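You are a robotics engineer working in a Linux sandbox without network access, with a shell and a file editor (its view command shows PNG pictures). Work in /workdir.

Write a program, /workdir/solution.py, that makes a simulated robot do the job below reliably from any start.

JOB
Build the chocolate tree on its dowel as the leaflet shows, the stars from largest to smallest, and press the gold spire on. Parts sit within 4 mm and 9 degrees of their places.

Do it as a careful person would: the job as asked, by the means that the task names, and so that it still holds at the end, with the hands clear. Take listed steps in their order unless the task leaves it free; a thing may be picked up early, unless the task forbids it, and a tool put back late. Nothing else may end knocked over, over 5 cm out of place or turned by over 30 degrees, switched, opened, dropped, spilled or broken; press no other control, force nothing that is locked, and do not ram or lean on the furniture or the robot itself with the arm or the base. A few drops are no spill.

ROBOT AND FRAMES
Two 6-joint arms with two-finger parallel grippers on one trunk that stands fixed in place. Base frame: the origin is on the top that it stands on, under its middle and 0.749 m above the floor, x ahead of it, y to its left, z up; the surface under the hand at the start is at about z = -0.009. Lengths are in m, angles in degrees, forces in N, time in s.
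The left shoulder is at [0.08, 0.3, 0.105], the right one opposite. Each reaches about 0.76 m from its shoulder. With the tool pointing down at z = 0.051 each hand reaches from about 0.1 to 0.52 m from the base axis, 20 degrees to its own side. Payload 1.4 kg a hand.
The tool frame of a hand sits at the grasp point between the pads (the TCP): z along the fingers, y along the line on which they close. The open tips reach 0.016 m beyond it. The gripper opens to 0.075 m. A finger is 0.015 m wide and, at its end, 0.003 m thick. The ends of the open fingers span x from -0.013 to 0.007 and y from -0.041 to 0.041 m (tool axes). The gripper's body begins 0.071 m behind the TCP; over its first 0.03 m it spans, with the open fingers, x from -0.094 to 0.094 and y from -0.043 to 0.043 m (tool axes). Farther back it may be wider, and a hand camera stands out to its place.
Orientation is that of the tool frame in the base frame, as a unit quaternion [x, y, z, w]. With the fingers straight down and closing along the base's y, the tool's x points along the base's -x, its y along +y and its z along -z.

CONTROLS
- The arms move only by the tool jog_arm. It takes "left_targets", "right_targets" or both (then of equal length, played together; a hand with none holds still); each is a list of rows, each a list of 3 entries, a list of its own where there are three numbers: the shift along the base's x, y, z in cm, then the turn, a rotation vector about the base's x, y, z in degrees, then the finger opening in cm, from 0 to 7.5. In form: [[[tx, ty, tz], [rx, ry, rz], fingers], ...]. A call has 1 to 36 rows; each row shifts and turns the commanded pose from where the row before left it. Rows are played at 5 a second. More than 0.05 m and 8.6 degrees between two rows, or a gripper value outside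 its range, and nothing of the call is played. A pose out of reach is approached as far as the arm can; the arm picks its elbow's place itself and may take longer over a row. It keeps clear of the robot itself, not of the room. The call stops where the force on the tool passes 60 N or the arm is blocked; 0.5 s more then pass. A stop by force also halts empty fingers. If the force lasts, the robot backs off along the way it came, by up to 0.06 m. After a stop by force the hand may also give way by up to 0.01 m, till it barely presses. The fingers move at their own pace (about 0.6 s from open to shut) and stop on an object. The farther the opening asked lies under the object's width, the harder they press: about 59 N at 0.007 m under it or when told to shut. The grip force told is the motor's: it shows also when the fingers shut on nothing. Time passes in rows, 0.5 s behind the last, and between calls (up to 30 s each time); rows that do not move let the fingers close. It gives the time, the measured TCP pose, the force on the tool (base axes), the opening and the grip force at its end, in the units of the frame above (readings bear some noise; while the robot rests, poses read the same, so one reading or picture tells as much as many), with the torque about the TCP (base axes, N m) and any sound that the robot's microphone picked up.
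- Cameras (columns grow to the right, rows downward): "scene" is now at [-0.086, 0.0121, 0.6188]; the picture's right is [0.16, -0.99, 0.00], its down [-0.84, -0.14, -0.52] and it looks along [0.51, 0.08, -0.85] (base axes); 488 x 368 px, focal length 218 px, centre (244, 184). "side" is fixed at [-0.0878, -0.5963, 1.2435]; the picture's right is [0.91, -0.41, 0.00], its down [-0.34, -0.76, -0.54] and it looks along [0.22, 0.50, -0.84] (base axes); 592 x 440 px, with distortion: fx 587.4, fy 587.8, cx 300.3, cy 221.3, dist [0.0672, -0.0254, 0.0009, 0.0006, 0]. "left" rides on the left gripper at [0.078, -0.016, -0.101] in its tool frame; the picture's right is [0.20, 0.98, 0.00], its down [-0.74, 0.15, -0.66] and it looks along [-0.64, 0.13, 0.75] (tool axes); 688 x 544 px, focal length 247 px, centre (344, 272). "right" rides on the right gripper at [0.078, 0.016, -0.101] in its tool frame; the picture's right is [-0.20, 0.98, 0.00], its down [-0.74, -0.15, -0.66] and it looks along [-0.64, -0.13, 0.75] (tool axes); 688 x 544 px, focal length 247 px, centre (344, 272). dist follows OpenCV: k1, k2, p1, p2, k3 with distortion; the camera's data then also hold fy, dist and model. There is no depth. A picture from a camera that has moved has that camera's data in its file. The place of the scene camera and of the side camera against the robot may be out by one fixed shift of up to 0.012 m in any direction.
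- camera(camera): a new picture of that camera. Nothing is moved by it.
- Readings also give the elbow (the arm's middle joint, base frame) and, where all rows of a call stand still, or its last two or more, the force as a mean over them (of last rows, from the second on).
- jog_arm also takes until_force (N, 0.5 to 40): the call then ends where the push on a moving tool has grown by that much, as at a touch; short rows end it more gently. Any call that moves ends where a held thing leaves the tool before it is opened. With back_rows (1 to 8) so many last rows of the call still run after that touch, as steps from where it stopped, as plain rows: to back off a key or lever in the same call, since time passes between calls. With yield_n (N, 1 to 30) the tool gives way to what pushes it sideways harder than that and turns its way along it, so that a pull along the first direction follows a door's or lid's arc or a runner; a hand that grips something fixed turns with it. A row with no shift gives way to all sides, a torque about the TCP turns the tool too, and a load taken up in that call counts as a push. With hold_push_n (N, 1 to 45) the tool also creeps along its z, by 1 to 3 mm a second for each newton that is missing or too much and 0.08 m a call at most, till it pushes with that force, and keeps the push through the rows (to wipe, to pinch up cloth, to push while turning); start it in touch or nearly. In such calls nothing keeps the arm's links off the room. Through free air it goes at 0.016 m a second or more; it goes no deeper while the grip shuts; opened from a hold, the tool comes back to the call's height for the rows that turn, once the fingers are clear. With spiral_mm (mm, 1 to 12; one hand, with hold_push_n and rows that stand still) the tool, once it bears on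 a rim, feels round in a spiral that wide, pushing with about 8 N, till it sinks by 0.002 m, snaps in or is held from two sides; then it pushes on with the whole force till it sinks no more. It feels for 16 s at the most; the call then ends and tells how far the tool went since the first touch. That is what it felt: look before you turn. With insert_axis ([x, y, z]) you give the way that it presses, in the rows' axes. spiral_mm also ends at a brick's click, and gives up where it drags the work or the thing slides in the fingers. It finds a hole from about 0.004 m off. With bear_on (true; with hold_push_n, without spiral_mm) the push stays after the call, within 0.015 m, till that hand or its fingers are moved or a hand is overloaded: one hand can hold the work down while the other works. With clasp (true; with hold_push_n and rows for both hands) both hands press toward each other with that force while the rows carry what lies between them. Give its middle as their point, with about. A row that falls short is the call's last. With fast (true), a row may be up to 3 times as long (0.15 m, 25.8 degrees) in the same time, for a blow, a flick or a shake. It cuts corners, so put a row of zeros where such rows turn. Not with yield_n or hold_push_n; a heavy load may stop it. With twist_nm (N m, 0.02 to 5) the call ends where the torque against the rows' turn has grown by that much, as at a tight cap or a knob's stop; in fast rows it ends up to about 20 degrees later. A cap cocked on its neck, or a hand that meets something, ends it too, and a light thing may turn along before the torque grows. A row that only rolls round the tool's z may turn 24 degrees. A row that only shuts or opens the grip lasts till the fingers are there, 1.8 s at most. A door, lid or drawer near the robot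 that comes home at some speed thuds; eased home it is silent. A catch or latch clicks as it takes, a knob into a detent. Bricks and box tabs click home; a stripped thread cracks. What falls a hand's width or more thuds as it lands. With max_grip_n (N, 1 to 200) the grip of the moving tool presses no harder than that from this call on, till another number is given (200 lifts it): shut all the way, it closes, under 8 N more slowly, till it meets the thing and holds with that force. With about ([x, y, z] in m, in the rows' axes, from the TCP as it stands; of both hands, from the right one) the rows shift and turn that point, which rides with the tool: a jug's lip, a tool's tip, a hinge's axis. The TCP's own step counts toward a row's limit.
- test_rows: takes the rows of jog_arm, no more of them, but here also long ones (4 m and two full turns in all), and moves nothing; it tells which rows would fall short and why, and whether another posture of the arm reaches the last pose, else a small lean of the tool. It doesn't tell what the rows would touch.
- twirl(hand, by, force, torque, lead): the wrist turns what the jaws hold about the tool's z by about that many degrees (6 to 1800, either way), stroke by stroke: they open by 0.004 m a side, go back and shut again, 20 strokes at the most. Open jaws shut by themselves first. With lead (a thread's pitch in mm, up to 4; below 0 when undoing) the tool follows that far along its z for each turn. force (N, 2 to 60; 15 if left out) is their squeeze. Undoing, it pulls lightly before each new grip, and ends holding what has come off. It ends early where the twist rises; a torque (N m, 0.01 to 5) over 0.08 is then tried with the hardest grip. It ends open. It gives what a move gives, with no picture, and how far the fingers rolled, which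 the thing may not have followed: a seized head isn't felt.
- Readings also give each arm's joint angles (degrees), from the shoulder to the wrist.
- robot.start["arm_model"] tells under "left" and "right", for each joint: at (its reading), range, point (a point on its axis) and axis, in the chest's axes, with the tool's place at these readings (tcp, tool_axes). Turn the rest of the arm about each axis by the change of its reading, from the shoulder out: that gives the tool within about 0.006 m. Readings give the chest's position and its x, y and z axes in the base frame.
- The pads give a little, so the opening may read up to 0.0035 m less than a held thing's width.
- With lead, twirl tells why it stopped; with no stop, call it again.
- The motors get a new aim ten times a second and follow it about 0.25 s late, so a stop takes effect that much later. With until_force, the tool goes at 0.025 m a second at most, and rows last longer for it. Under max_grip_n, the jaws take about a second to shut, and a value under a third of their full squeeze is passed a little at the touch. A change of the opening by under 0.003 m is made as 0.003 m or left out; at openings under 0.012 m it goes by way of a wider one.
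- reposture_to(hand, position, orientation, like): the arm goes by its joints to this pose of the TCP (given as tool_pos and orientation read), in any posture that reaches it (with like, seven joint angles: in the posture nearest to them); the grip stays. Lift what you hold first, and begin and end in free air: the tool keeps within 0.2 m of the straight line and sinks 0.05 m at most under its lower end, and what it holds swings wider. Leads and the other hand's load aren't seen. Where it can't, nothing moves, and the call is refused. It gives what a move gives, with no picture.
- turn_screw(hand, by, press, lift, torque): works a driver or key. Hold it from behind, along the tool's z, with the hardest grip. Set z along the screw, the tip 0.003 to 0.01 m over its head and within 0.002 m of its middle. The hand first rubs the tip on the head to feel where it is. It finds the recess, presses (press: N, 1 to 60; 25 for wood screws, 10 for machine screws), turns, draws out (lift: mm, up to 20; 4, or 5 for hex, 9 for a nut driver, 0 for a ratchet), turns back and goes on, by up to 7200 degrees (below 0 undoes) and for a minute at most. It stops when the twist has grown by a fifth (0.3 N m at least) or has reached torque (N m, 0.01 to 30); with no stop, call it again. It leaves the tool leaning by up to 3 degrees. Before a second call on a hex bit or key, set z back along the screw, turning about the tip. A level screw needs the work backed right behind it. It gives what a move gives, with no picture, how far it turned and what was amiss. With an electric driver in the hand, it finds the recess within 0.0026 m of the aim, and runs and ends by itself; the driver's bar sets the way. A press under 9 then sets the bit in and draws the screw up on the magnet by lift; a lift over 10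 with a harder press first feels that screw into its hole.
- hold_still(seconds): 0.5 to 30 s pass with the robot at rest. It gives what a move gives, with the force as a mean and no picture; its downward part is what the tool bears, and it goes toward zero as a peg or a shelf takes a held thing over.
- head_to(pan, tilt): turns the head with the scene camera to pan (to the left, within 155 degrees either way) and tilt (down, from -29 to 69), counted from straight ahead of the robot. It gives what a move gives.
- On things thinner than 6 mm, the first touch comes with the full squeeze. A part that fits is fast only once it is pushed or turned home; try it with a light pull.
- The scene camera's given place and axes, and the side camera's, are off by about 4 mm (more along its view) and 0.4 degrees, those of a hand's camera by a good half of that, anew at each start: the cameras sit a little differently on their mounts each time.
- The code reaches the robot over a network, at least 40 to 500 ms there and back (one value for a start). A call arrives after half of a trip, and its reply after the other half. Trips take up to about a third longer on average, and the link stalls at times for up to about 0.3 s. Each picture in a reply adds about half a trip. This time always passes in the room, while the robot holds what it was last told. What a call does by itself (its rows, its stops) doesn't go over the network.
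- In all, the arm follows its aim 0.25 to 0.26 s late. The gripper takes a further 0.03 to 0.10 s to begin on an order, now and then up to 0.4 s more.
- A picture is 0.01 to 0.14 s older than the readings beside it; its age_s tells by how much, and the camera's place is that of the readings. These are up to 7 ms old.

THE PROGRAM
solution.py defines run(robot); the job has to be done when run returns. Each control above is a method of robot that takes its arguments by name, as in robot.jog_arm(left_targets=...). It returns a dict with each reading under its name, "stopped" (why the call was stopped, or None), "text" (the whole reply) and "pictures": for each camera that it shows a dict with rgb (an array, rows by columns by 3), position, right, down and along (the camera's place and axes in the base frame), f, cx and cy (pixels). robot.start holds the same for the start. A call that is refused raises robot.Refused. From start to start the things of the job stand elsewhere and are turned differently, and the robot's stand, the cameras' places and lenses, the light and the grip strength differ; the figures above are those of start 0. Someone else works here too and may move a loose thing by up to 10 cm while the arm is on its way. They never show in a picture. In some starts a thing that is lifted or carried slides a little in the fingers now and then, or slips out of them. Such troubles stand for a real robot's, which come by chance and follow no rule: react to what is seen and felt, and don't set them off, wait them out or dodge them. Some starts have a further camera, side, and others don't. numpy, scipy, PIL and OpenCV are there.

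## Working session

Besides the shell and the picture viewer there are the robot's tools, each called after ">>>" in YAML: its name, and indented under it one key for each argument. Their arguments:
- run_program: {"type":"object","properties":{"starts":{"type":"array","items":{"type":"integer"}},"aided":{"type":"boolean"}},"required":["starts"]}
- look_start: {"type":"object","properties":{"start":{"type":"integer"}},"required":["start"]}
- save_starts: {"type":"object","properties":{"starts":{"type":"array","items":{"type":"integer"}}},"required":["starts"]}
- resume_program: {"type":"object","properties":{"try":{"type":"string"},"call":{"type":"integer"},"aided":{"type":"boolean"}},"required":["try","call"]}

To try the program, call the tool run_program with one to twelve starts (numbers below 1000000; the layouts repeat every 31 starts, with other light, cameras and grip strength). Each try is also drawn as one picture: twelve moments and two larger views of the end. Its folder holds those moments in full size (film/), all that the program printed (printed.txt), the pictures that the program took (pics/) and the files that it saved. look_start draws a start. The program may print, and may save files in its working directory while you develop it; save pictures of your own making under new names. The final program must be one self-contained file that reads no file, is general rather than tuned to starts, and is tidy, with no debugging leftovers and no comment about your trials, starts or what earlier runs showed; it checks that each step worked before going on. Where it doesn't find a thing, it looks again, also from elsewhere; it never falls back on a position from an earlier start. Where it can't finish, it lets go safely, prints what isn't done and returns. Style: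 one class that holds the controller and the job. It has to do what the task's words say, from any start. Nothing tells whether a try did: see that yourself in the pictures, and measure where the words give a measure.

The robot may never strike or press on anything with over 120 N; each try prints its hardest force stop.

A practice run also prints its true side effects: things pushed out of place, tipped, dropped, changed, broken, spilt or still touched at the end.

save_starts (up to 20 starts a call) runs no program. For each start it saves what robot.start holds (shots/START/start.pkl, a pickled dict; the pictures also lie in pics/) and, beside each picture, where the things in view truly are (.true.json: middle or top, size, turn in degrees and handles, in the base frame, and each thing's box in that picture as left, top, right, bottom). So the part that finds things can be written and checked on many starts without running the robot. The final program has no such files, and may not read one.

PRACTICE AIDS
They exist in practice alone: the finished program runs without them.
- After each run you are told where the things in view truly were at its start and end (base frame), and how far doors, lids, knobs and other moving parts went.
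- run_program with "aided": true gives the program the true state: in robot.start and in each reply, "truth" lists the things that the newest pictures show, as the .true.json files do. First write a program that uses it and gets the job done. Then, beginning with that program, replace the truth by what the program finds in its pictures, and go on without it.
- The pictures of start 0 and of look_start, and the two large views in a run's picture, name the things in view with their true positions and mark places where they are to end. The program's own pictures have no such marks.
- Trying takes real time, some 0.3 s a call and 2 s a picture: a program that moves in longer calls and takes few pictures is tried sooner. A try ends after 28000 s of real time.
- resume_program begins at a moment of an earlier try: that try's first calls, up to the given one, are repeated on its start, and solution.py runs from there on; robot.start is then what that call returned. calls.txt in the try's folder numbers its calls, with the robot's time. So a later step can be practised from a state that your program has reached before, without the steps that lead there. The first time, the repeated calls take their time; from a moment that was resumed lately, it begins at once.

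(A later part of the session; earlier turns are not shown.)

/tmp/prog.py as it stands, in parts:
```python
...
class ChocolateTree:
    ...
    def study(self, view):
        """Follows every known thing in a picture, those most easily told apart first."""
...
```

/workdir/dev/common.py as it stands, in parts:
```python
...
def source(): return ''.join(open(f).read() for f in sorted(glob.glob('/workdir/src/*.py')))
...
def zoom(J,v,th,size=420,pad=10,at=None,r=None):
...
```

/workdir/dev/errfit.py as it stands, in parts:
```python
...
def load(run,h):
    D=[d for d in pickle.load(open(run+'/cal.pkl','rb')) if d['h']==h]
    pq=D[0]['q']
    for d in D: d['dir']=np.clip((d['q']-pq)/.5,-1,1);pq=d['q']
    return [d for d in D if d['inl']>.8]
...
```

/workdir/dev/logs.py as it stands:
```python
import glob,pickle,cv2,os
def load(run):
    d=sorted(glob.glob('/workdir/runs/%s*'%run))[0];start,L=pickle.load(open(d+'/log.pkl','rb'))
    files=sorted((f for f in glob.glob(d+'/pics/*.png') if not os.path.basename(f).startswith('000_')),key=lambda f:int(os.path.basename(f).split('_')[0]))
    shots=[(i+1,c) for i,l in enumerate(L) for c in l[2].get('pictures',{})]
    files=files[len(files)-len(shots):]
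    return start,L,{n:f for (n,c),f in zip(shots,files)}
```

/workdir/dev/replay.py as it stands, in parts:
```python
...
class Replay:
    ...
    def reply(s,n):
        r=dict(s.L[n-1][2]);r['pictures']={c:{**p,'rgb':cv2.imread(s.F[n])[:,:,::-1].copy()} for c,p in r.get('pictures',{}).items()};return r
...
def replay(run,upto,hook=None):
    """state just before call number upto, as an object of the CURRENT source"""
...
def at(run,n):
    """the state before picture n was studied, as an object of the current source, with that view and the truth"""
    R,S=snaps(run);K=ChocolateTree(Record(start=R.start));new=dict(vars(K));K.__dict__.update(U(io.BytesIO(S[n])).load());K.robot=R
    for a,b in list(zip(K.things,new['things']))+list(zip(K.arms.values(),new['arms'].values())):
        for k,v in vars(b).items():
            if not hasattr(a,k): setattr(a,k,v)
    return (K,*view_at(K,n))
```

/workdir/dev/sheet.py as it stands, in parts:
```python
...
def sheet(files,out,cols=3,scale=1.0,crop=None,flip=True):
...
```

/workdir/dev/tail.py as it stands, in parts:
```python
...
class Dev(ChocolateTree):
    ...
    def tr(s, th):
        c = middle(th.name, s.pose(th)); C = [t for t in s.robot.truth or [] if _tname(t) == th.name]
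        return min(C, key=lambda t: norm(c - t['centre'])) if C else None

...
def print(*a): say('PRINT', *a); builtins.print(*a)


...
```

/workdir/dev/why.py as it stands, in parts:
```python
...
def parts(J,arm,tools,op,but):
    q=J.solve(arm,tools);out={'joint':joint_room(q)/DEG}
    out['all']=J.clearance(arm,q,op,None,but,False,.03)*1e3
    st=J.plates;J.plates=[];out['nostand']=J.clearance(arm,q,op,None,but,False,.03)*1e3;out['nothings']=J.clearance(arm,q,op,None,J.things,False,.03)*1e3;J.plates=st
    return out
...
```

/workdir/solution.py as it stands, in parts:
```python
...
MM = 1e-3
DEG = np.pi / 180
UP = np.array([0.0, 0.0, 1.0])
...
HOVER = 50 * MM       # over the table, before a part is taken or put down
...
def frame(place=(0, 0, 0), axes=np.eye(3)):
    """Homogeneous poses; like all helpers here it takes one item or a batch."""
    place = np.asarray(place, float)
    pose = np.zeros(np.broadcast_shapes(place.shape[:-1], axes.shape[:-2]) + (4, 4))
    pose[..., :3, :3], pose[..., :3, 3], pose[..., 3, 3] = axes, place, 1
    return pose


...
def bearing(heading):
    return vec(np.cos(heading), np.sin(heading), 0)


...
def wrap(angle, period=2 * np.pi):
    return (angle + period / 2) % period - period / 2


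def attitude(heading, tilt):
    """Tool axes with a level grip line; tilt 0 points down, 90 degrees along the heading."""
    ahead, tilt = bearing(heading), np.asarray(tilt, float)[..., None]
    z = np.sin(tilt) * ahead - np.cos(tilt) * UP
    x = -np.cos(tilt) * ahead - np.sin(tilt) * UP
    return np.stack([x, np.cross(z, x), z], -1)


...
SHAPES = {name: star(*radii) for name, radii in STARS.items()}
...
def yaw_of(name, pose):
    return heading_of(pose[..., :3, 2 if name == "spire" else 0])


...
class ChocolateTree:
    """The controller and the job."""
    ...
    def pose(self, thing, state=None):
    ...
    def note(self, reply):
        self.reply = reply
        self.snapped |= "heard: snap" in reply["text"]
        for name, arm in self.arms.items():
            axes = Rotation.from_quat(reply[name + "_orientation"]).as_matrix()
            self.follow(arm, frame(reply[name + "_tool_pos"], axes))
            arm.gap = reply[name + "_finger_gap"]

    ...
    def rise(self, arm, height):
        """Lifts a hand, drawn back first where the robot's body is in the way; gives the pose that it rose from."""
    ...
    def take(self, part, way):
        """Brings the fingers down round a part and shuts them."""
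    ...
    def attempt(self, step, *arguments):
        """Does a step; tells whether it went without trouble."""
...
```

View /workdir/v/a.png

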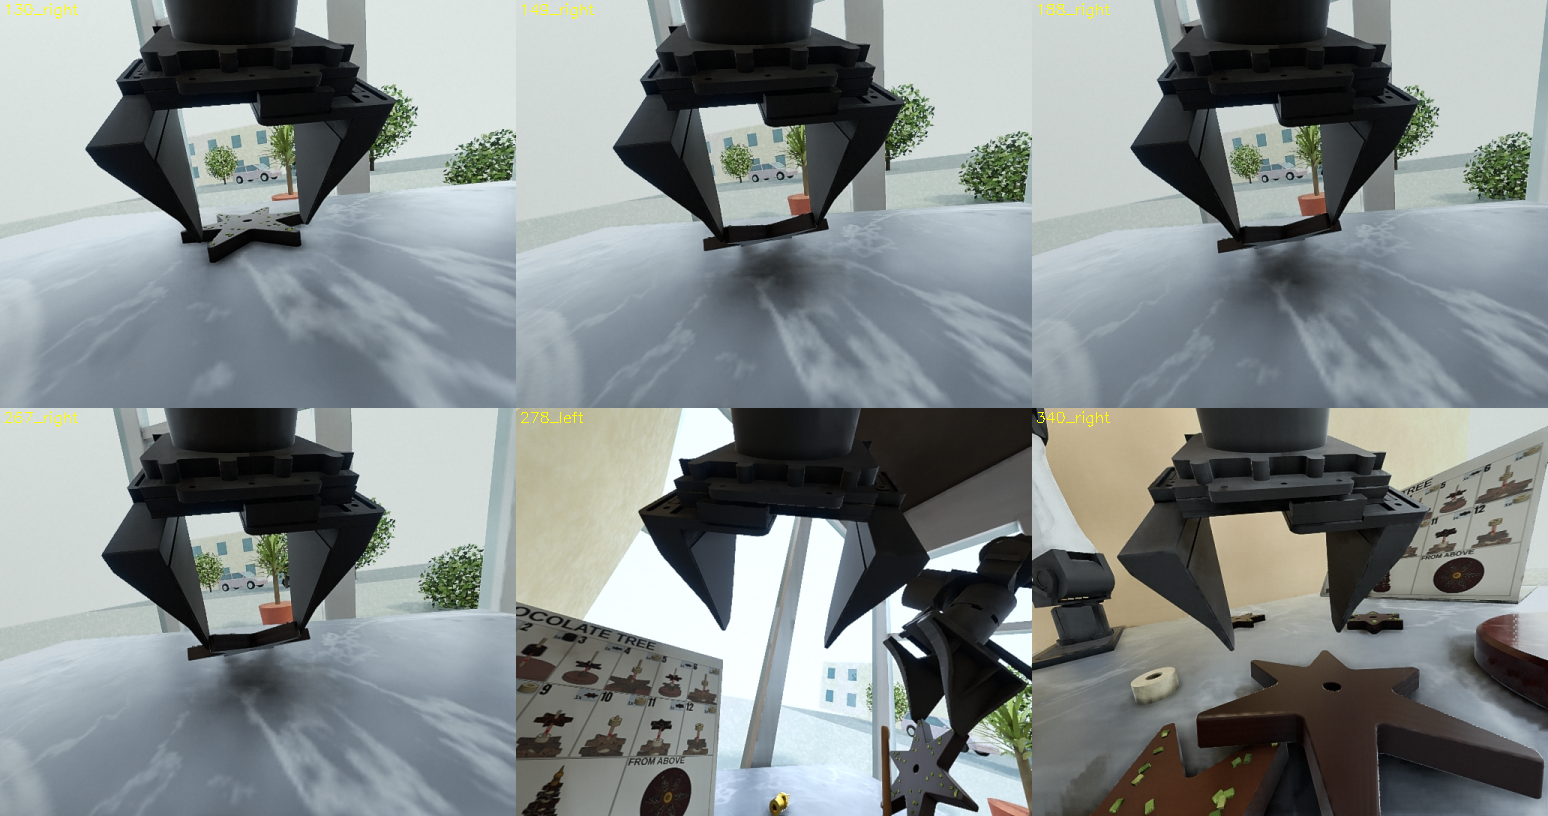

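```bash
cd /workdir; python - <<'E'
import glob,re
seen={}
for d in sorted(glob.glob('/workdir/runs/0[1-9]*')):
    try: L=open(d+'/dev.txt').read().split('\n')
    except: continue
    T=[l.split() for l in L if l.startswith('  tight')]
    if len(T)>=1 and len(T[0])>4: seen[d.split('start')[1]]=(float(T[-1][4]),' '.join(t[3] for t in T[:7]),sum('drooped' in l for l in L),d[14:17])
print(len(seen))
for s,v in sorted(seen.items(),key=lambda x:x[1][0])[:16]: print(s,'%.1f'%v[0],*v[1:])
import sys;sys.path.insert(0,'/workdir/dev')
from replay import *
ims=[]
for n in (354,355,360,361,369,368,376,377,426,425):
    K,v,t=at('049_start220',n);K.study(v);th=K.arms['left'].load
    ims.append(zoom(K,v,th,300,pad=22 if v.arm.name=='right' else 35))
sheet(ims,'v/a.png',5)
st,L,F=load('049_start220')
for n in range(355,372):
    nm,k,r=L[n-1]
    if nm=='jog_arm': print(n,len(k['left_targets']),np.sum([x[0] for x in k['left_targets']],0)*10,np.array(r['left_tool_pos'])*1e3,r['left_contact_force'],r['left_finger_gap'],r['left_gripper_force'])
E
```

```text
58
10 6.0 24.8 24.4 24.6 24.4 24.9 25.0 0 031
16 6.0 21.6 27.2 21.4 21.5 22.0 22.2 22.3 1 031
18 6.0 22.9 23.0 23.0 22.8 23.5 24.1 0 031
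20 6.0 26.9 27.3 27.8 22.1 22.5 22.0 0 031
21 6.0 21.2 21.6 21.6 22.2 22.2 22.0 0 031
22 6.0 22.7 22.6 22.6 22.3 22.3 22.1 0 031
23 6.0 25.1 25.5 25.8 26.4 26.5 26.0 0 031
24 6.0 22.5 23.0 22.9 22.8 22.8 24.1 0 031
25 6.0 26.9 25.8 26.8 26.9 26.9 27.2 0 031
26 6.0 22.6 22.7 23.3 23.8 23.3 23.2 0 031
19 6.0 26.1 26.8 26.5 27.0 27.2 27.2 0 032
27 6.0 26.9 27.0 21.7 22.2 27.2 21.6 0 032
28 6.0 26.6 25.6 26.0 26.1 26.7 26.0 26.4 0 032
30 6.0 23.6 23.1 26.9 26.4 26.1 26.2 0 032
32 6.0 24.4 24.9 24.4 24.8 24.5 25.2 0 032
33 6.0 24.9 25.3 25.8 26.2 25.3 25.4 0 032
356 2 [-2.011  0.975  1.274] [ 329.  -120.8  231.9] [1.1, -0.9, -0.5] 0.0277 7.1
357 1 [-1.091 -1.315  1.877] [ 328.1 -122.   234.4] [2.1, -3.6, 2.0] 0.0277 7.3
358 1 [-0.567 -0.548 -0.003] [ 327.5 -122.2  233.9] [2.6, -3.9, 2.0] 0.0277 7.3
359 1 [-0.12  -0.335  0.387] [ 327.5 -122.7  234.7] [0.3, 1.6, -1.9] 0.0277 6.7
362 1 [ 1.218 -1.867 -6.012] [ 329.3 -124.7  231.8] [-3.5, 5.4, -3.5] 0.0277 7.2
363 1 [ 1.248 -1.658 -6.056] [ 330.5 -125.9  228. ] [-4.9, 8.3, -0.7] 0.0277 7.2
364 1 [ 1.99  -1.061 -6.169] [ 331.8 -127.1  225.8] [-4.7, 4.9, 4.3] 0.0277 8.2
365 1 [ 1.714 -1.067 -6.241] [ 334.6 -130.6  220.9] [-3.0, 2.3, 5.3] 0.0277 7.9
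366 1 [ 1.466 -1.052 -6.316] [ 338.2 -136.   215.1] [-3.3, 2.6, -0.7] 0.0277 7.3
367 7 [-5.828  9.945  7.776] [ 335.6 -130.9  222.6] [5.7, -6.7, 2.4] 0.0273 6.7
370 4 [-0.003  1.052 14.579] [ 330.8 -123.4  233.8] [-2.0, 3.2, -2.0] 0.0273 6.8
371 1 [-0.34  -1.138 -1.642] [ 330.4 -123.9  233.4] [3.3, -3.8, 8.3] 0.0273 7.1
```

View /workdir/v/a.png

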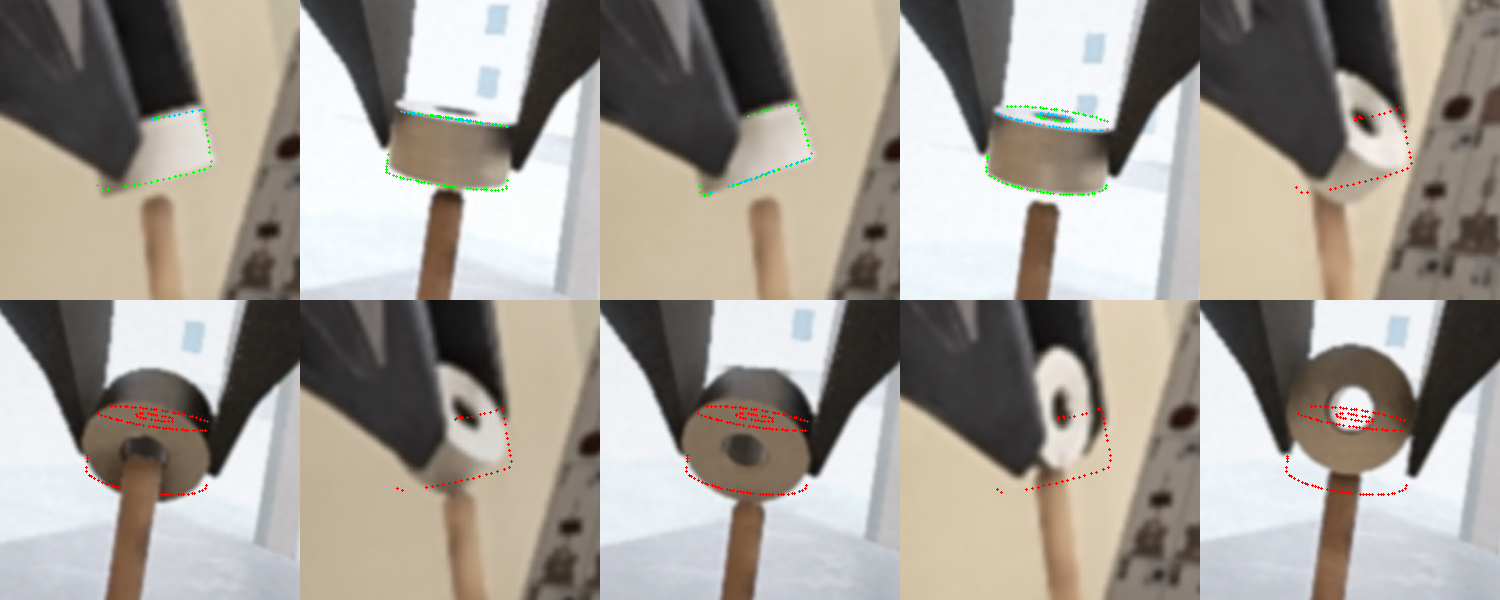

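```bash
cd /workdir; python - <<'E'
import glob,re,pickle
import numpy as np
seen={}
for d in sorted(glob.glob('/workdir/runs/0[1-9]*')):
    try: L=open(d+'/dev.txt').read().split('\n')
    except: continue
    T=[l.split() for l in L if l.startswith('  tight')]
    if len(T)>=1 and len(T[0])>3 and d[14:17]>='028': seen[d.split('start')[1]]=(float(T[0][3]),' '.join(t[2]+'/'+t[3] for t in T[:7]),sum('drooped' in l for l in L),d[14:17])
print(len(seen))
for s,v in sorted(seen.items(),key=lambda x:x[1][0])[:12]: print(s,'%.1f'%v[0],*v[1:])
print('droops',[(s,v[2],v[1][:50]) for s,v in seen.items() if v[2]])
done=set()
for d in sorted(glob.glob('/workdir/runs/0[1-9]*')):
    try: L=open(d+'/dev.txt').read().split('\n')
    except: continue
    for i,l in enumerate(L):
        if 'slipped out' in l:
            n=int([x for x in L[:i] if 'FORGET' in x][-1].split()[1]);st,G=pickle.load(open(d+'/log.pkl','rb'));nm,k,r=G[n-1];h='left' if 'left_targets' in k else 'right'
            print(d[14:],l[19:30],n,r[h+'_tool_pos'],(r['stopped'] or '')[:20],len(k[h+'_targets']),'heard' in r['text'])
E
```

```text
58
9 8.9 66.6/8.9 60.5/7.6 59.2/10.1 59.4/7.3 52.6/8.3 44.2/9.7 45.4/7.4 0 033
227 9.3 67.4/9.3 66.2/9.5 66.0/9.4 64.2/10.9 3 049
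47 9.6 66.6/9.6 58.5/8.8 52.0/7.6 45.2/8.2 38.4/9.2 31.6/7.5 0 037
152 10.3 67.0/10.3 58.9/8.2 52.4/7.2 45.3/7.9 38.4/8.2 30.4/9.3 0 037
215 11.8 67.5/11.8 60.8/9.6 51.7/11.5 44.2/8.4 38.5/10.4 31.6/11.5 0 049
39 15.5 67.3/15.5 59.7/16.1 51.2/14.7 51.5/8.0 45.5/9.3 38.6/9.6 38.3/10.8 0 033
36 21.1 69.0/21.1 61.0/22.4 52.9/22.3 45.9/22.2 38.8/22.7 32.0/22.8 0 032
21 21.2 67.8/21.2 59.9/21.6 52.1/21.6 45.4/22.2 38.4/22.2 31.4/22.0 0 031
222 21.3 68.5/21.3 60.3/21.9 52.4/22.8 45.5/22.8 38.6/23.0 31.8/23.0 0 049
35 21.4 68.6/21.4 60.5/21.9 52.5/22.6 45.5/21.5 38.5/23.0 31.8/22.7 0 032
122 21.5 37.9/21.5 0 036
16 21.6 68.2/21.6 67.0/27.2 60.2/21.4 52.3/21.5 45.4/22.0 38.4/22.2 31.4/22.3 1 031
droops [('16', 1, '68.2/21.6 67.0/27.2 60.2/21.4 52.3/21.5 45.4/22.0 '), ('227', 3, '67.4/9.3 66.2/9.5 66.0/9.4 64.2/10.9')]
019_start16 star 1 slip 100 [0.574, -0.1743, 0.0678] stopped in row 27 (r 29 False
019_start5 star 2 slip 167 [0.346, 0.0974, 0.0335] stopped in row 7 (le 7 False
019_start5 star 3 slip 218 [0.2588, 0.2787, 0.0653] stopped in row 7 (ri 7 False
019_start7 star 5 slip 290 [0.5958, 0.3917, 0.0794] stopped in row 7 (le 7 False
020_start14 star 4 slip 502 [0.5093, -0.1028, 0.0599] stopped in row 7 (ri 7 False
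020_start16 star 1 slip 164 [0.2617, 0.0259, 0.1955] stopped in row 7 (le 20 False
020_start7 star 3 slip 365 [0.3309, 0.5255, 0.0804] stopped in row 6 (le 7 False
022_start0 , 4, 0) tro 120 [0.6, -0.1499, 0.0488] stopped in row 7 (ri 7 False
022_start0 , 7, 1) tro 146 [0.5903, -0.1608, 0.0431] stopped in row 6 (ri 7 False
022_start16 , 7, 1) tro 107 [0.6101, -0.1424, 0.0716] stopped in row 1 (ri 1 False
022_start16 , 4, 0) tro 137 [0.5956, -0.1188, 0.0671] stopped in row 1 (ri 1 False
022_start16 , 7, 1) tro 168 [0.5737, -0.1334, 0.0692] stopped in row 1 (ri 1 False
022_start16 , 7, 1) tro 196 [0.3563, -0.3324, 0.2714] stopped in row 9 (ri 27 True
022_start16 , 7, 1) tro 236 [0.2955, 0.3571, 0.1504] stopped in row 8 (le 14 True
022_start16 , 7, 1) tro 292 [0.2985, 0.2379, 0.2105] stopped in row 10 (l 22 True
022_start7 , 7, 1) tro 108 [0.2338, -0.2689, 0.0955] stopped in row 1 (le 1 False
022_start7 , 7, 1) tro 165 [0.4176, 0.1014, 0.3403] stopped in row 19 (l 25 True
022_start7 , 7, 1) tro 216 [0.5112, 0.2512, 0.0804] stopped in row 7 (le 7 False
022_start7 , 7, 1) tro 265 [0.0944, -0.1473, 0.0831]  7 False
022_start9 7, 1) troub 64 [0.52, -0.1837, 0.0557] stopped in row 7 (ri 7 False
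022_start9 , 4, 0) tro 111 [0.5226, -0.177, 0.0551] stopped in row 6 (ri 7 False
022_start9 , 7, 1) tro 146 [0.5229, -0.1513, 0.0605] stopped in row 1 (ri 7 False
022_start9 , 7, 1) tro 224 [0.3946, -0.3278, 0.0512]  7 False
032_start28 star 3 slip 407 [0.4044, 0.5787, 0.0578] stopped in row 7 (le 7 False
032_start28 star 3 slip 428 [0.462, 0.5194, 0.0576] stopped in row 7 (le 7 False
032_start30 spire slipp 781 [0.1958, -0.0682, 0.061] stopped in row 7 (ri 7 False
032_start32 spire slipp 741 [0.3382, 0.1091, 0.0595] stopped in row 7 (le 7 False
032_start33 trunk slipp 61 [0.526, 0.1024, 0.0641] stopped in row 6 (le 7 False
032_start36 trunk slipp 91 [0.2876, -0.0631, 0.0935] stopped in row 6 (ri 6 False
032_start36 spire slipp 697 [0.179, -0.2087, 0.0551]  7 False
032_start37 star 4 slip 512 [0.3577, -0.1722, 0.0653] stopped in row 7 (ri 7 False
032_start39 star 1 slip 138 [0.4379, -0.1637, 0.2261]  6 False
033_start60 star 5 slip 649 [0.2077, 0.2383, 0.0671] stopped in row 7 (ri 7 False
033_start9 star 4 slip 530 [0.4077, -0.2852, 0.1066] stopped in row 7 (ri 31 False
037_start153 star 2 slip 264 [0.3499, 0.1932, 0.0646] stopped in row 7 (le 7 False
037_start50 star 5 slip 683 [0.2127, 0.154, 0.0715] stopped in row 7 (ri 7 False
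049_start220 star 3 slip 540 [0.3308, 0.0484, 0.1171] stopped in row 5 (ri 21 False
049_start221 star 4 slip 525 [0.3983, -0.258, 0.0609] stopped in row 5 (ri 7 False
049_start221 spire slipp 992 [0.1645, -0.0472, 0.0667] stopped in row 7 (ri 7 False
```

```bash
cd /workdir; ls runs | sed 's/_.*//' | uniq -c | tr '\n' ' '; for r in 016 019 020 021 022 023 024 025 026 027 028 029 030; do d=$(ls -d runs/${r}_* | head -1); echo "== $d $(wc -l < $d/solution.py)"; grep -n -A3 "^def grip_width" $d/solution.py | cut -c1-150| tail -3; grep -n "GENTLE =\|FIRM =\|max_grip_n" $d/solution.py | cut -c1-130 | head -3; done; ls dev
```

```text
      1 003       1 004       1 005       1 006       4 007       1 008       1 009       1 010       1 011       1 012       1 013       1 014       4 015       3 016       3 017       6 018       4 019      10 020       4 021       4 022       3 023       3 024       2 025       1 026       2 027       2 028       1 029      12 031      12 032      12 033       1 034       1 035       4 036      12 037       1 038       1 039       1 040       1 041       1 042       1 043       1 044       1 045       1 046       1 047       1 048      12 049 == runs/016_start16 1792
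526-    """A star is held by two neighbouring tips, so that the hand stays clear of the dowel."""
527-    if name in STARS:
528-        return (STARS[name][0] + 4) * MM
1449:        self.fingers(arm, 0, max_grip_n=grip_force(part.name))
1616:        self.fingers(arm, 0, max_grip_n=40)
== runs/019_start0 1882
527-    """A star is held by two neighbouring tips, so that the hand stays clear of the dowel."""
528-    if name in STARS:
529-        return (STARS[name][0] + 4) * MM
1492:        self.fingers(arm, 0, max_grip_n=grip_force(part.name))
1658:        self.fingers(arm, 0, max_grip_n=40)
1880:            s.fingers(arm, 0, max_grip_n=f); gap()
== runs/020_start0 1932
528-    """A star is held by two neighbouring tips, so that the hand stays clear of the dowel."""
529-    if name in STARS:
530-        return (STARS[name][0] + 4) * MM
43:GENTLE = 8            # a grip, in N, that hollow chocolate stands
1499:        self.fingers(arm, 0, max_grip_n=GENTLE)
1511:            self.fingers(arm, 0, max_grip_n=force)
== runs/021_start0 1974
528-    """A star is held by two neighbouring tips, so that the hand stays clear of the dowel."""
529-    if name in STARS:
530-        return (STARS[name][0] + 4) * MM
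43:GENTLE = 8            # a grip, in N, that hollow chocolate stands
1499:        self.fingers(arm, 0, max_grip_n=GENTLE)
1511:            self.fingers(arm, 0, max_grip_n=force)
== runs/022_start0 1983
528-    """A star is held by two neighbouring tips, so that the hand stays clear of the dowel."""
529-    if name in STARS:
530-        return (STARS[name][0] + 4) * MM
43:GENTLE = 8            # a grip, in N, that hollow chocolate stands
1499:        self.fingers(arm, 0, max_grip_n=GENTLE)
1511:            self.fingers(arm, 0, max_grip_n=force)
== runs/023_start16 1954
528-    """A star is held by two neighbouring tips, so that the hand stays clear of the dowel."""
529-    if name in STARS:
530-        return (STARS[name][0] + 4) * MM
43:GENTLE = 8            # a grip, in N, that hollow chocolate stands
1499:        self.fingers(arm, 0, max_grip_n=GENTLE)
1511:            self.fingers(arm, 0, max_grip_n=force)
== runs/024_start16 1957
528-    """A star is held by two neighbouring tips, so that the hand stays clear of the dowel."""
529-    if name in STARS:
530-        return (STARS[name][0] + 4) * MM
43:GENTLE = 8            # a grip, in N, that hollow chocolate stands
1499:        self.fingers(arm, 0, max_grip_n=GENTLE)
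1511:            self.fingers(arm, 0, max_grip_n=force)
== runs/025_start40 1964
528-    """A star is held by two neighbouring tips, so that the hand stays clear of the dowel."""
529-    if name in STARS:
530-        return (STARS[name][0] + 4) * MM
43:GENTLE = 8            # a grip, in N, that hollow chocolate stands
1499:        self.fingers(arm, 0, max_grip_n=GENTLE)
1511:            self.fingers(arm, 0, max_grip_n=force)
== runs/026_start9 1958
528-    """A star is held by two neighbouring tips, so that the hand stays clear of the dowel."""
529-    if name in STARS:
530-        return (STARS[name][0] + 4) * MM
43:GENTLE = 8            # a grip, in N, that hollow chocolate stands
1499:        self.fingers(arm, 0, max_grip_n=GENTLE)
1511:            self.fingers(arm, 0, max_grip_n=force)
== runs/027_start16 1961
528-    """A star is held by two neighbouring tips, so that the hand stays clear of the dowel."""
529-    if name in STARS:
530-        return (STARS[name][0] + 4) * MM
43:GENTLE = 8            # a grip, in N, that hollow chocolate stands
1499:        self.fingers(arm, 0, max_grip_n=GENTLE)
1511:            self.fingers(arm, 0, max_grip_n=force)
== runs/028_start16 1960
528-    """A star is held by two neighbouring tips, so that the hand stays clear of the dowel."""
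529-    if name in STARS:
530-        return (STARS[name][0] + 4) * MM
43:GENTLE = 8            # a grip, in N, that hollow chocolate stands
1499:        self.fingers(arm, 0, max_grip_n=GENTLE)
1511:            self.fingers(arm, 0, max_grip_n=force)
== runs/029_start9 1958
528-    """A star is held by two neighbouring tips, so that the hand stays clear of the dowel."""
529-    if name in STARS:
530-        return (STARS[name][0] + 4) * MM
43:GENTLE = 8            # a grip, in N, that hollow chocolate stands
1499:        self.fingers(arm, 0, max_grip_n=GENTLE)
1511:            self.fingers(arm, 0, max_grip_n=force)
==  
007_start11.state
007_start25.state
007_start4.state
007_start8.state
band.py
base.py
bias.py
body.py
brief.py
calib.py
common.py
crop.py
dry.py
dry2.py
dry3.py
e1.py
e2.py
e3.py
e4.py
e5.py
e6.py
ed.py
errfit.py
errfit2.py
fing.py
fing2.py
first.py
gaps.py
gaps2.py
ik.py
keep.pkl
kin.py
lay.py
lay.txt
lead.py
logs.py
map.py
merits.py
mk.sh
mkexp.py
moves.py
near.py
params.pkl
pr.py
pr2.py
pr3.py
recall.py
rect.py
replay.py
shape.py
sheet.py
slides.py
slips.py
sp.py
sp2.py
src_018
src_029
src_031
src_037
src_049
stiff.py
t1.py
t19.py
t2.py
t29.py
t29b.py
t3.py
t39.py
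t4.py
t5.py
t6.py
t7.py
t8.py
t9.py
tail.py
tall.py
tg.py
tg2.py
tint.py
tri.py
vis0.py
why.py
x1.py
x10.py
x11.py
x12.py
x2.py
x3.py
x4.py
x5.py
x6.py
x7.py
x8.py
x9.pyls: cannot access 'runs/030_*': No such file or directory
bash: /solution.py: No such file or directory
grep: /solution.py: No such file or directory
grep: /solution.py: No such file or directory
```

```bash
cd /workdir; cat dev/mkexp.py; tail -30 runs/048_start134/solution.py | cut -c1-220; sed -n 96,106p runs/049_start227/calls.txt | cut -c1-150
```

```text
import sys,pickle,re,numpy as np
P=pickle.load(open('/workdir/dev/params.pkl','rb'))
src=open('/workdir/dev/base.py').read()
v=open('/workdir/dev/vis0.py').read();src+='\n'+v[v.index('def rot'):v.index('class Prism')]
v=open('/workdir/dev/errfit.py').read();src+=v[v.index('def frames'):v.index('def basis')]
v=open('/workdir/dev/errfit2.py').read();src+=v[v.index('def tool'):v.index('def model')]
src+='PAR='+repr({k:{a:[float(x) for x in b] for a,b in p.items()} for k,p in P.items()})+'\nPAR={k:{a:np.array(b) for a,b in p.items()} for k,p in PAR.items()}\n'
src+='''
class Ey(Ex):
    def __init__(s,robot,st):
        Ex.__init__(s,robot);s.st=st;s.tr=robot.start.get('truth')
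    def true(s,h,pose=None):
        p,R=pose or s.pose(h);return tool(PAR[s.st,h],SIDE[h],ik(SIDE[h],p,R))
    def read_for(s,h,p,R):
        G=T(R,p);C=G.copy()
        for i in range(5):
            if ik(SIDE[h],C[:3,3],C[:3,:3]) is None: raise Exception('reach')
            E=s.true(h,(C[:3,3],C[:3,:3]));C=T(G[:3,:3]@E[:3,:3].T@C[:3,:3],C[:3,3]+G[:3,3]-E[:3,3])
        return C[:3,3],C[:3,:3]
    def jt(s,h,p,R,gap=None,**k): return s.joint(h,*s.read_for(h,p,R),gap,**k)
    def ln(s,h,p,R,gap=None,**k): return s.line(h,*s.read_for(h,p,R),gap,**k)
    def fine(s,h,p,R,n=4,tol=.0006):
        g,G=s.read_for(h,p,R)
        for i in range(n):
            a,A=s.pose(h);c,C=s.cmd[h]
            if np.linalg.norm(g-a)<tol: break
            s.rows(h,[(c+(g-a)*.8,rot(.6*Rot.from_matrix(G@A.T).as_rotvec())@C)])
        print('   fine',i,np.round((s.pose(h)[0]-g)*1e3,1))
    def rel(s,h,d,gap=None,**k): return s.line(h,s.cmd[h][0]+d,s.cmd[h][1],gap,**k)
    def grip(s,h,gap,**k):
        r=s.rows(h,[s.cmd[h]]*2,gap,**k);print('   grip',r[h+'_finger_gap'],r[h+'_gripper_force']);return r
    def shot(s,h,tag='',show=None):
        r=s.call('camera',camera=h);n=sum(l[0]=='camera' for l in s.log);print('pic',n,'call',len(s.log)-1,tag,'tool',s.true(h)[:3,3] if h in SIDE else '')
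        for t in r.get('truth',[]):
            if show and any(x in t['name'] for x in show) and (t['centre'][2]>.02 or (h in SIDE and np.linalg.norm(t['centre']-s.true(h)[:3,3])<.08)): print('     ',t['name'][-6:],t['centre'],t['yaw'],t['tilt'])
        return r
    def find(s,name,near=None,size=None):
        c=[t for t in s.tr if name in t['name'] and (size is None or abs(t['size'][0]-size)<.002)]
        return min(c,key=lambda t:np.linalg.norm(np.array(t['centre'][:2])-near)) if near is not None else c[0]
def hd(az): return np.array([np.cos(np.radians(az)),np.sin(np.radians(az)),0])
Z=np.array([0,0,1.])
'''
open('/workdir/solution.py','w').write(src+open(sys.argv[1]).read())
def run(robot):
    Z=[0,0,0]
    h=min(('left','right'),key=lambda h:robot.start[h+'_tool_pos'][2])
    w=2.8 if h=='left' else 2.38
    def go(o,**k):
        r=robot.jog_arm(**{h+'_targets':[[Z,Z,o]]*2},**k); return '%.1f/%.1f'%(r[h+'_finger_gap']*1e3,r[h+'_gripper_force'])
    for o in (1.2,1.2,1.2,1.2,1.2,1.2,1.3,1.4,1.45,1.5,1.1,1.0,.9,4.7,1.2,1.2):
        print(go(w+o),go(w-.2,max_grip_n=200),go(w-.2))
    go(4)
96 145.4 s camera
97 145.9 s test_rows
98 150.8 s jog_arm
99 151.3 s test_rows
100 158.2 s jog_arm
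101 159.6 s jog_arm
102 159.8 s test_rows
103 160.0 s test_rows
104 160.2 s test_rows
105 160.5 s test_rows
106 163.4 s jog_arm
```

```bash
cd /workdir; cat > dev/res.py <<'E'
"""res.py RUN CALL [EXP]: a solution that goes on from the state of RUN after CALL."""
import sys,base64,zlib;sys.path.insert(0,'/workdir/dev')
from replay import *
K=replay(sys.argv[1],int(sys.argv[2])+1)
class P(pickle.Pickler):
    def persistent_id(s,o): return next((n for n,v in SHAPES.items() if v is o),None) if type(o) is Record else None
b=io.BytesIO();P(b).dump({k:v for k,v in vars(K).items() if k not in('robot','reply','spots','stand','plates')})
s=source()+open('/workdir/dev/tail.py').read()+'\n_ST=%r\n'%base64.b64encode(zlib.compress(b.getvalue()))+'''
import base64
class _U(_pk.Unpickler):
    def persistent_load(s,n): return SHAPES[n]
_init=ChocolateTree.__init__
def _new(s,robot):
    _init(s,robot);new=dict(vars(s));s.__dict__.update(_U(_io.BytesIO(_zl.decompress(base64.b64decode(_ST)))).load())
    for a,b in list(zip(s.things,new['things']))+list(zip(s.arms.values(),new['arms'].values())):
        for k,v in vars(b).items():
            if not hasattr(a,k): setattr(a,k,v)
    s.note(robot.start)
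Dev.__init__=_new;Dev.get_bearings=lambda s:None
'''+(open(sys.argv[3]).read() if len(sys.argv)>3 else '')
open('/workdir/solution.py','w').write(s)
E
cat > dev/y1.py <<'E'
_gp=grip_pose
def grip_pose(name,pose,floor,heading,tilt):
    heading = heading + wrap(yaw_of(name, pose) - heading, 60 * DEG)
    lead=(ROOT+4.5*np.cos(tilt)+14.8*np.sin(tilt))*MM
    height = floor + (7 * abs(np.sin(tilt)) + 16 * np.cos(tilt) + 0.3) * MM
    place = pose[:3,3] * [1, 1, 0] - np.expand_dims(lead, -1) * bearing(heading) + np.multiply.outer(height, UP)
    return frame(place, attitude(heading, tilt))
def grip_width(name): return .028
def _run(s):
    global ROOT
    part=s.parts[1];arm=s.arms['right'];s.target=part
    def rep(tag):
        s.robot.camera(camera='right');t=s.tr(part);print(tag,'%.1f'%(arm.gap*1e3),s.reply['right_gripper_force'],t and (t['centre'],t['yaw'],t['tilt']))
    for ROOT,tilt in ((30,45),(30,38),(30,52)):
        way=Record(arm=arm,heading=yaw_of(part.name,s.pose(part))+60*DEG*round((-45*DEG-yaw_of(part.name,s.pose(part)))/(60*DEG)),tilt=tilt*DEG,opening=.04,hover=HOVER)
        s.take(part,way);rep('taken')
        tool=s.rise(arm,HOVER);rep('up')
        for i in range(2): s.note(s.robot.hold_still(seconds=20));rep('20s')
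        s.attempt(s.lay,arm,tool,part.rest)
Dev.run=_run
E
python dev/res.py 049_start227 101 dev/y1.py
```

```text
(no output)
```

>>> resume_program:
  try: "049_start227"
  call: 101
  aided: true

```text
start 227: the program crashed; ended at 160 s after 0 calls; force stops 0; side effects: none; picture: runs/050_start227/film.png
truly, at the start (base frame, m): marble tree foot middle [0.331, -0.218, 0.094], turned -97.0 degrees; chocolate trunk middle [0.42, 0.149, 0.004], turned -50.0 degrees; chocolate star middle [0.229, -0.629, -0.003], turned 15.0 degrees; white chocolate ring middle [0.144, -0.009, -0.002], turned 158.0 degrees; chocolate star middle [0.136, -0.125, -0.003], turned 146.0 degrees; white chocolate ring middle [0.35, -0.348, -0.002], turned 3.0 degrees; chocolate star middle [0.279, 0.145, -0.003], turned -87.0 degrees; white chocolate ring middle [0.274, -0.442, -0.002], turned -172.0 degrees; chocolate star middle [0.366, -0.431, -0.003], turned -18.0 degrees; white chocolate ring middle [0.484, -0.263, -0.002], turned -126.0 degrees; chocolate star middle [0.378, -0.061, -0.003], turned -152.0 degrees; white chocolate ring middle [0.531, 0.077, -0.002], turned 1.0 degrees; chocolate star middle [0.116, -0.436, -0.003], turned -90.0 degrees; gold spire middle [0.564, -0.343, 0.005], turned 105.0 degrees; chocolate tree leaflet middle [0.678, 0.019, 0.124], turned -96.0 degrees
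truly, at the end (base frame, m): marble tree foot middle [0.332, -0.218, 0.094], turned -97.0 degrees; chocolate trunk middle [0.332, -0.218, 0.028], turned -87.0 degrees; chocolate star middle [0.229, -0.629, -0.003], turned 15.0 degrees; white chocolate ring middle [0.144, -0.009, -0.002], turned 158.0 degrees; chocolate star middle [0.136, -0.125, -0.003], turned 146.0 degrees; white chocolate ring middle [0.35, -0.348, -0.002], turned 3.0 degrees; chocolate star middle [0.279, 0.145, -0.003], turned -87.0 degrees; white chocolate ring middle [0.274, -0.442, -0.002], turned -172.0 degrees; chocolate star middle [0.366, -0.431, -0.003], turned -18.0 degrees; white chocolate ring middle [0.484, -0.263, -0.002], turned -126.0 degrees; chocolate star middle [0.378, -0.061, -0.003], turned -152.0 degrees; white chocolate ring middle [0.531, 0.077, -0.002], turned 1.0 degrees; gold spire middle [0.564, -0.343, 0.005], turned 105.0 degrees
Traceback (most recent call last):
  File "solution.py", line 2038, in run
    J = Dev(spy); J.run()
  File "solution.py", line 2052, in _new
    _init(s,robot);new=dict(vars(s));s.__dict__.update(_U(_io.BytesIO(_zl.decompress(base64.b64decode(_ST)))).load())
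    ~~~~~^^^^^^^^^
  File "solution.py", line 642, in __init__
    self.arms = {name: self.new_arm(name, side) for name, side in (("left", 1), ("right", -1))}
                       ~~~~~~~~~~~~^^^^^^^^^^^^
  File "solution.py", line 674, in new_arm
    load=None, camera=inverse(read) @ picture_pose(start["pictures"][name]),
                                                   ~~~~~~~~~~~~~~~~~^^^^^^
KeyError: 'left'

Traceback (most recent call last):
  File "solution.py", line 2042, in run
    builtins.print('stack', len(J.stack), 'snapped', J.snapped, 'calls', spy.n, 'pics', sum(l[0] == 'camera' for l in spy.log), 'clock', J.reply['clock'], 'cpu %.0f' % (_time.process_time() - t0))
                                ^
UnboundLocalError: cannot access local variable 'J' where it is not associated with a value
```

```bash
cd /workdir; sed -i "s/^    _init(s,robot);new=/    robot.start['pictures']={c:robot.r.camera(camera=c)['pictures'][c] for c in ('left','right')};_init(s,robot);new=/" dev/res.py; python dev/res.py 049_start227 101 dev/y1.py
```

```text
(no output)
```

>>> resume_program:
  try: "049_start227"
  call: 101
  aided: true

```text
start 227: the program ran to its end; ended at 227 s after 29 calls; force stops 0; side effects: none; picture: runs/051_start227/film.png
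truly, at the start (base frame, m): marble tree foot middle [0.331, -0.218, 0.094], turned -97.0 degrees; chocolate trunk middle [0.42, 0.149, 0.004], turned -50.0 degrees; chocolate star middle [0.229, -0.629, -0.003], turned 15.0 degrees; white chocolate ring middle [0.144, -0.009, -0.002], turned 158.0 degrees; chocolate star middle [0.136, -0.125, -0.003], turned 146.0 degrees; white chocolate ring middle [0.35, -0.348, -0.002], turned 3.0 degrees; chocolate star middle [0.279, 0.145, -0.003], turned -87.0 degrees; white chocolate ring middle [0.274, -0.442, -0.002], turned -172.0 degrees; chocolate star middle [0.366, -0.431, -0.003], turned -18.0 degrees; white chocolate ring middle [0.484, -0.263, -0.002], turned -126.0 degrees; chocolate star middle [0.378, -0.061, -0.003], turned -152.0 degrees; white chocolate ring middle [0.531, 0.077, -0.002], turned 1.0 degrees; chocolate star middle [0.116, -0.436, -0.003], turned -90.0 degrees; gold spire middle [0.564, -0.343, 0.005], turned 105.0 degrees; chocolate tree leaflet middle [0.678, 0.019, 0.124], turned -96.0 degrees
truly, at the end (base frame, m): marble tree foot middle [0.332, -0.218, 0.094], turned -97.0 degrees; chocolate trunk middle [0.332, -0.218, 0.028], turned -87.0 degrees; chocolate star middle [0.257, -0.658, -0.003], turned 14.0 degrees; white chocolate ring middle [0.144, -0.009, -0.002], turned 158.0 degrees; chocolate star middle [0.136, -0.125, -0.003], turned 146.0 degrees; white chocolate ring middle [0.35, -0.348, -0.002], turned 3.0 degrees; chocolate star middle [0.279, 0.145, -0.003], turned -87.0 degrees; white chocolate ring middle [0.274, -0.442, -0.002], turned -172.0 degrees; chocolate star middle [0.366, -0.431, -0.003], turned -18.0 degrees; white chocolate ring middle [0.484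, -0.263, -0.002], turned -126.0 degrees; chocolate star middle [0.378, -0.061, -0.003], turned -152.0 degrees; white chocolate ring middle [0.531, 0.077, -0.002], turned 1.0 degrees; gold spire middle [0.564, -0.343, 0.005], turned 105.0 degrees
taken 26.0 9.3 ([0.229, -0.629, -0.003], 15.0, 0)
up 25.3 5.4 ([0.225, -0.626, 0.029], 18.0, 30)
20s 25.3 5.0 ([0.225, -0.626, 0.029], 18.0, 30)
20s 25.3 5.5 ([0.225, -0.626, 0.029], 18.0, 30)
Trouble: the star 1 slipped out of the fingers.
recent call last):
  File "solution.py", line 2038, in run
    J = Dev(spy); J.run()
                  ~~~~~^^
  File "solution.py", line 2072, in _run
    way=Record(arm=arm,heading=yaw_of(part.name,s.pose(part))+60*DEG*round((-45*DEG-yaw_of(part.name,s.pose(part)))/(60*DEG)),tilt=tilt*DEG,opening=.04,hover=HOVER)
                                                ~~~~~~^^^^^^
  File "solution.py", line 751, in pose
    carrier = self.tool(thing.holder, state)
  File "solution.py", line 728, in tool
    state, q = self.state if state is None else state, arm.q if q is None else q
                                                       ^^^^^
AttributeError: 'NoneType' object has no attribute 'q'

stack 1 snapped False calls 27 pics 6 clock 227.2 cpu 0
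```

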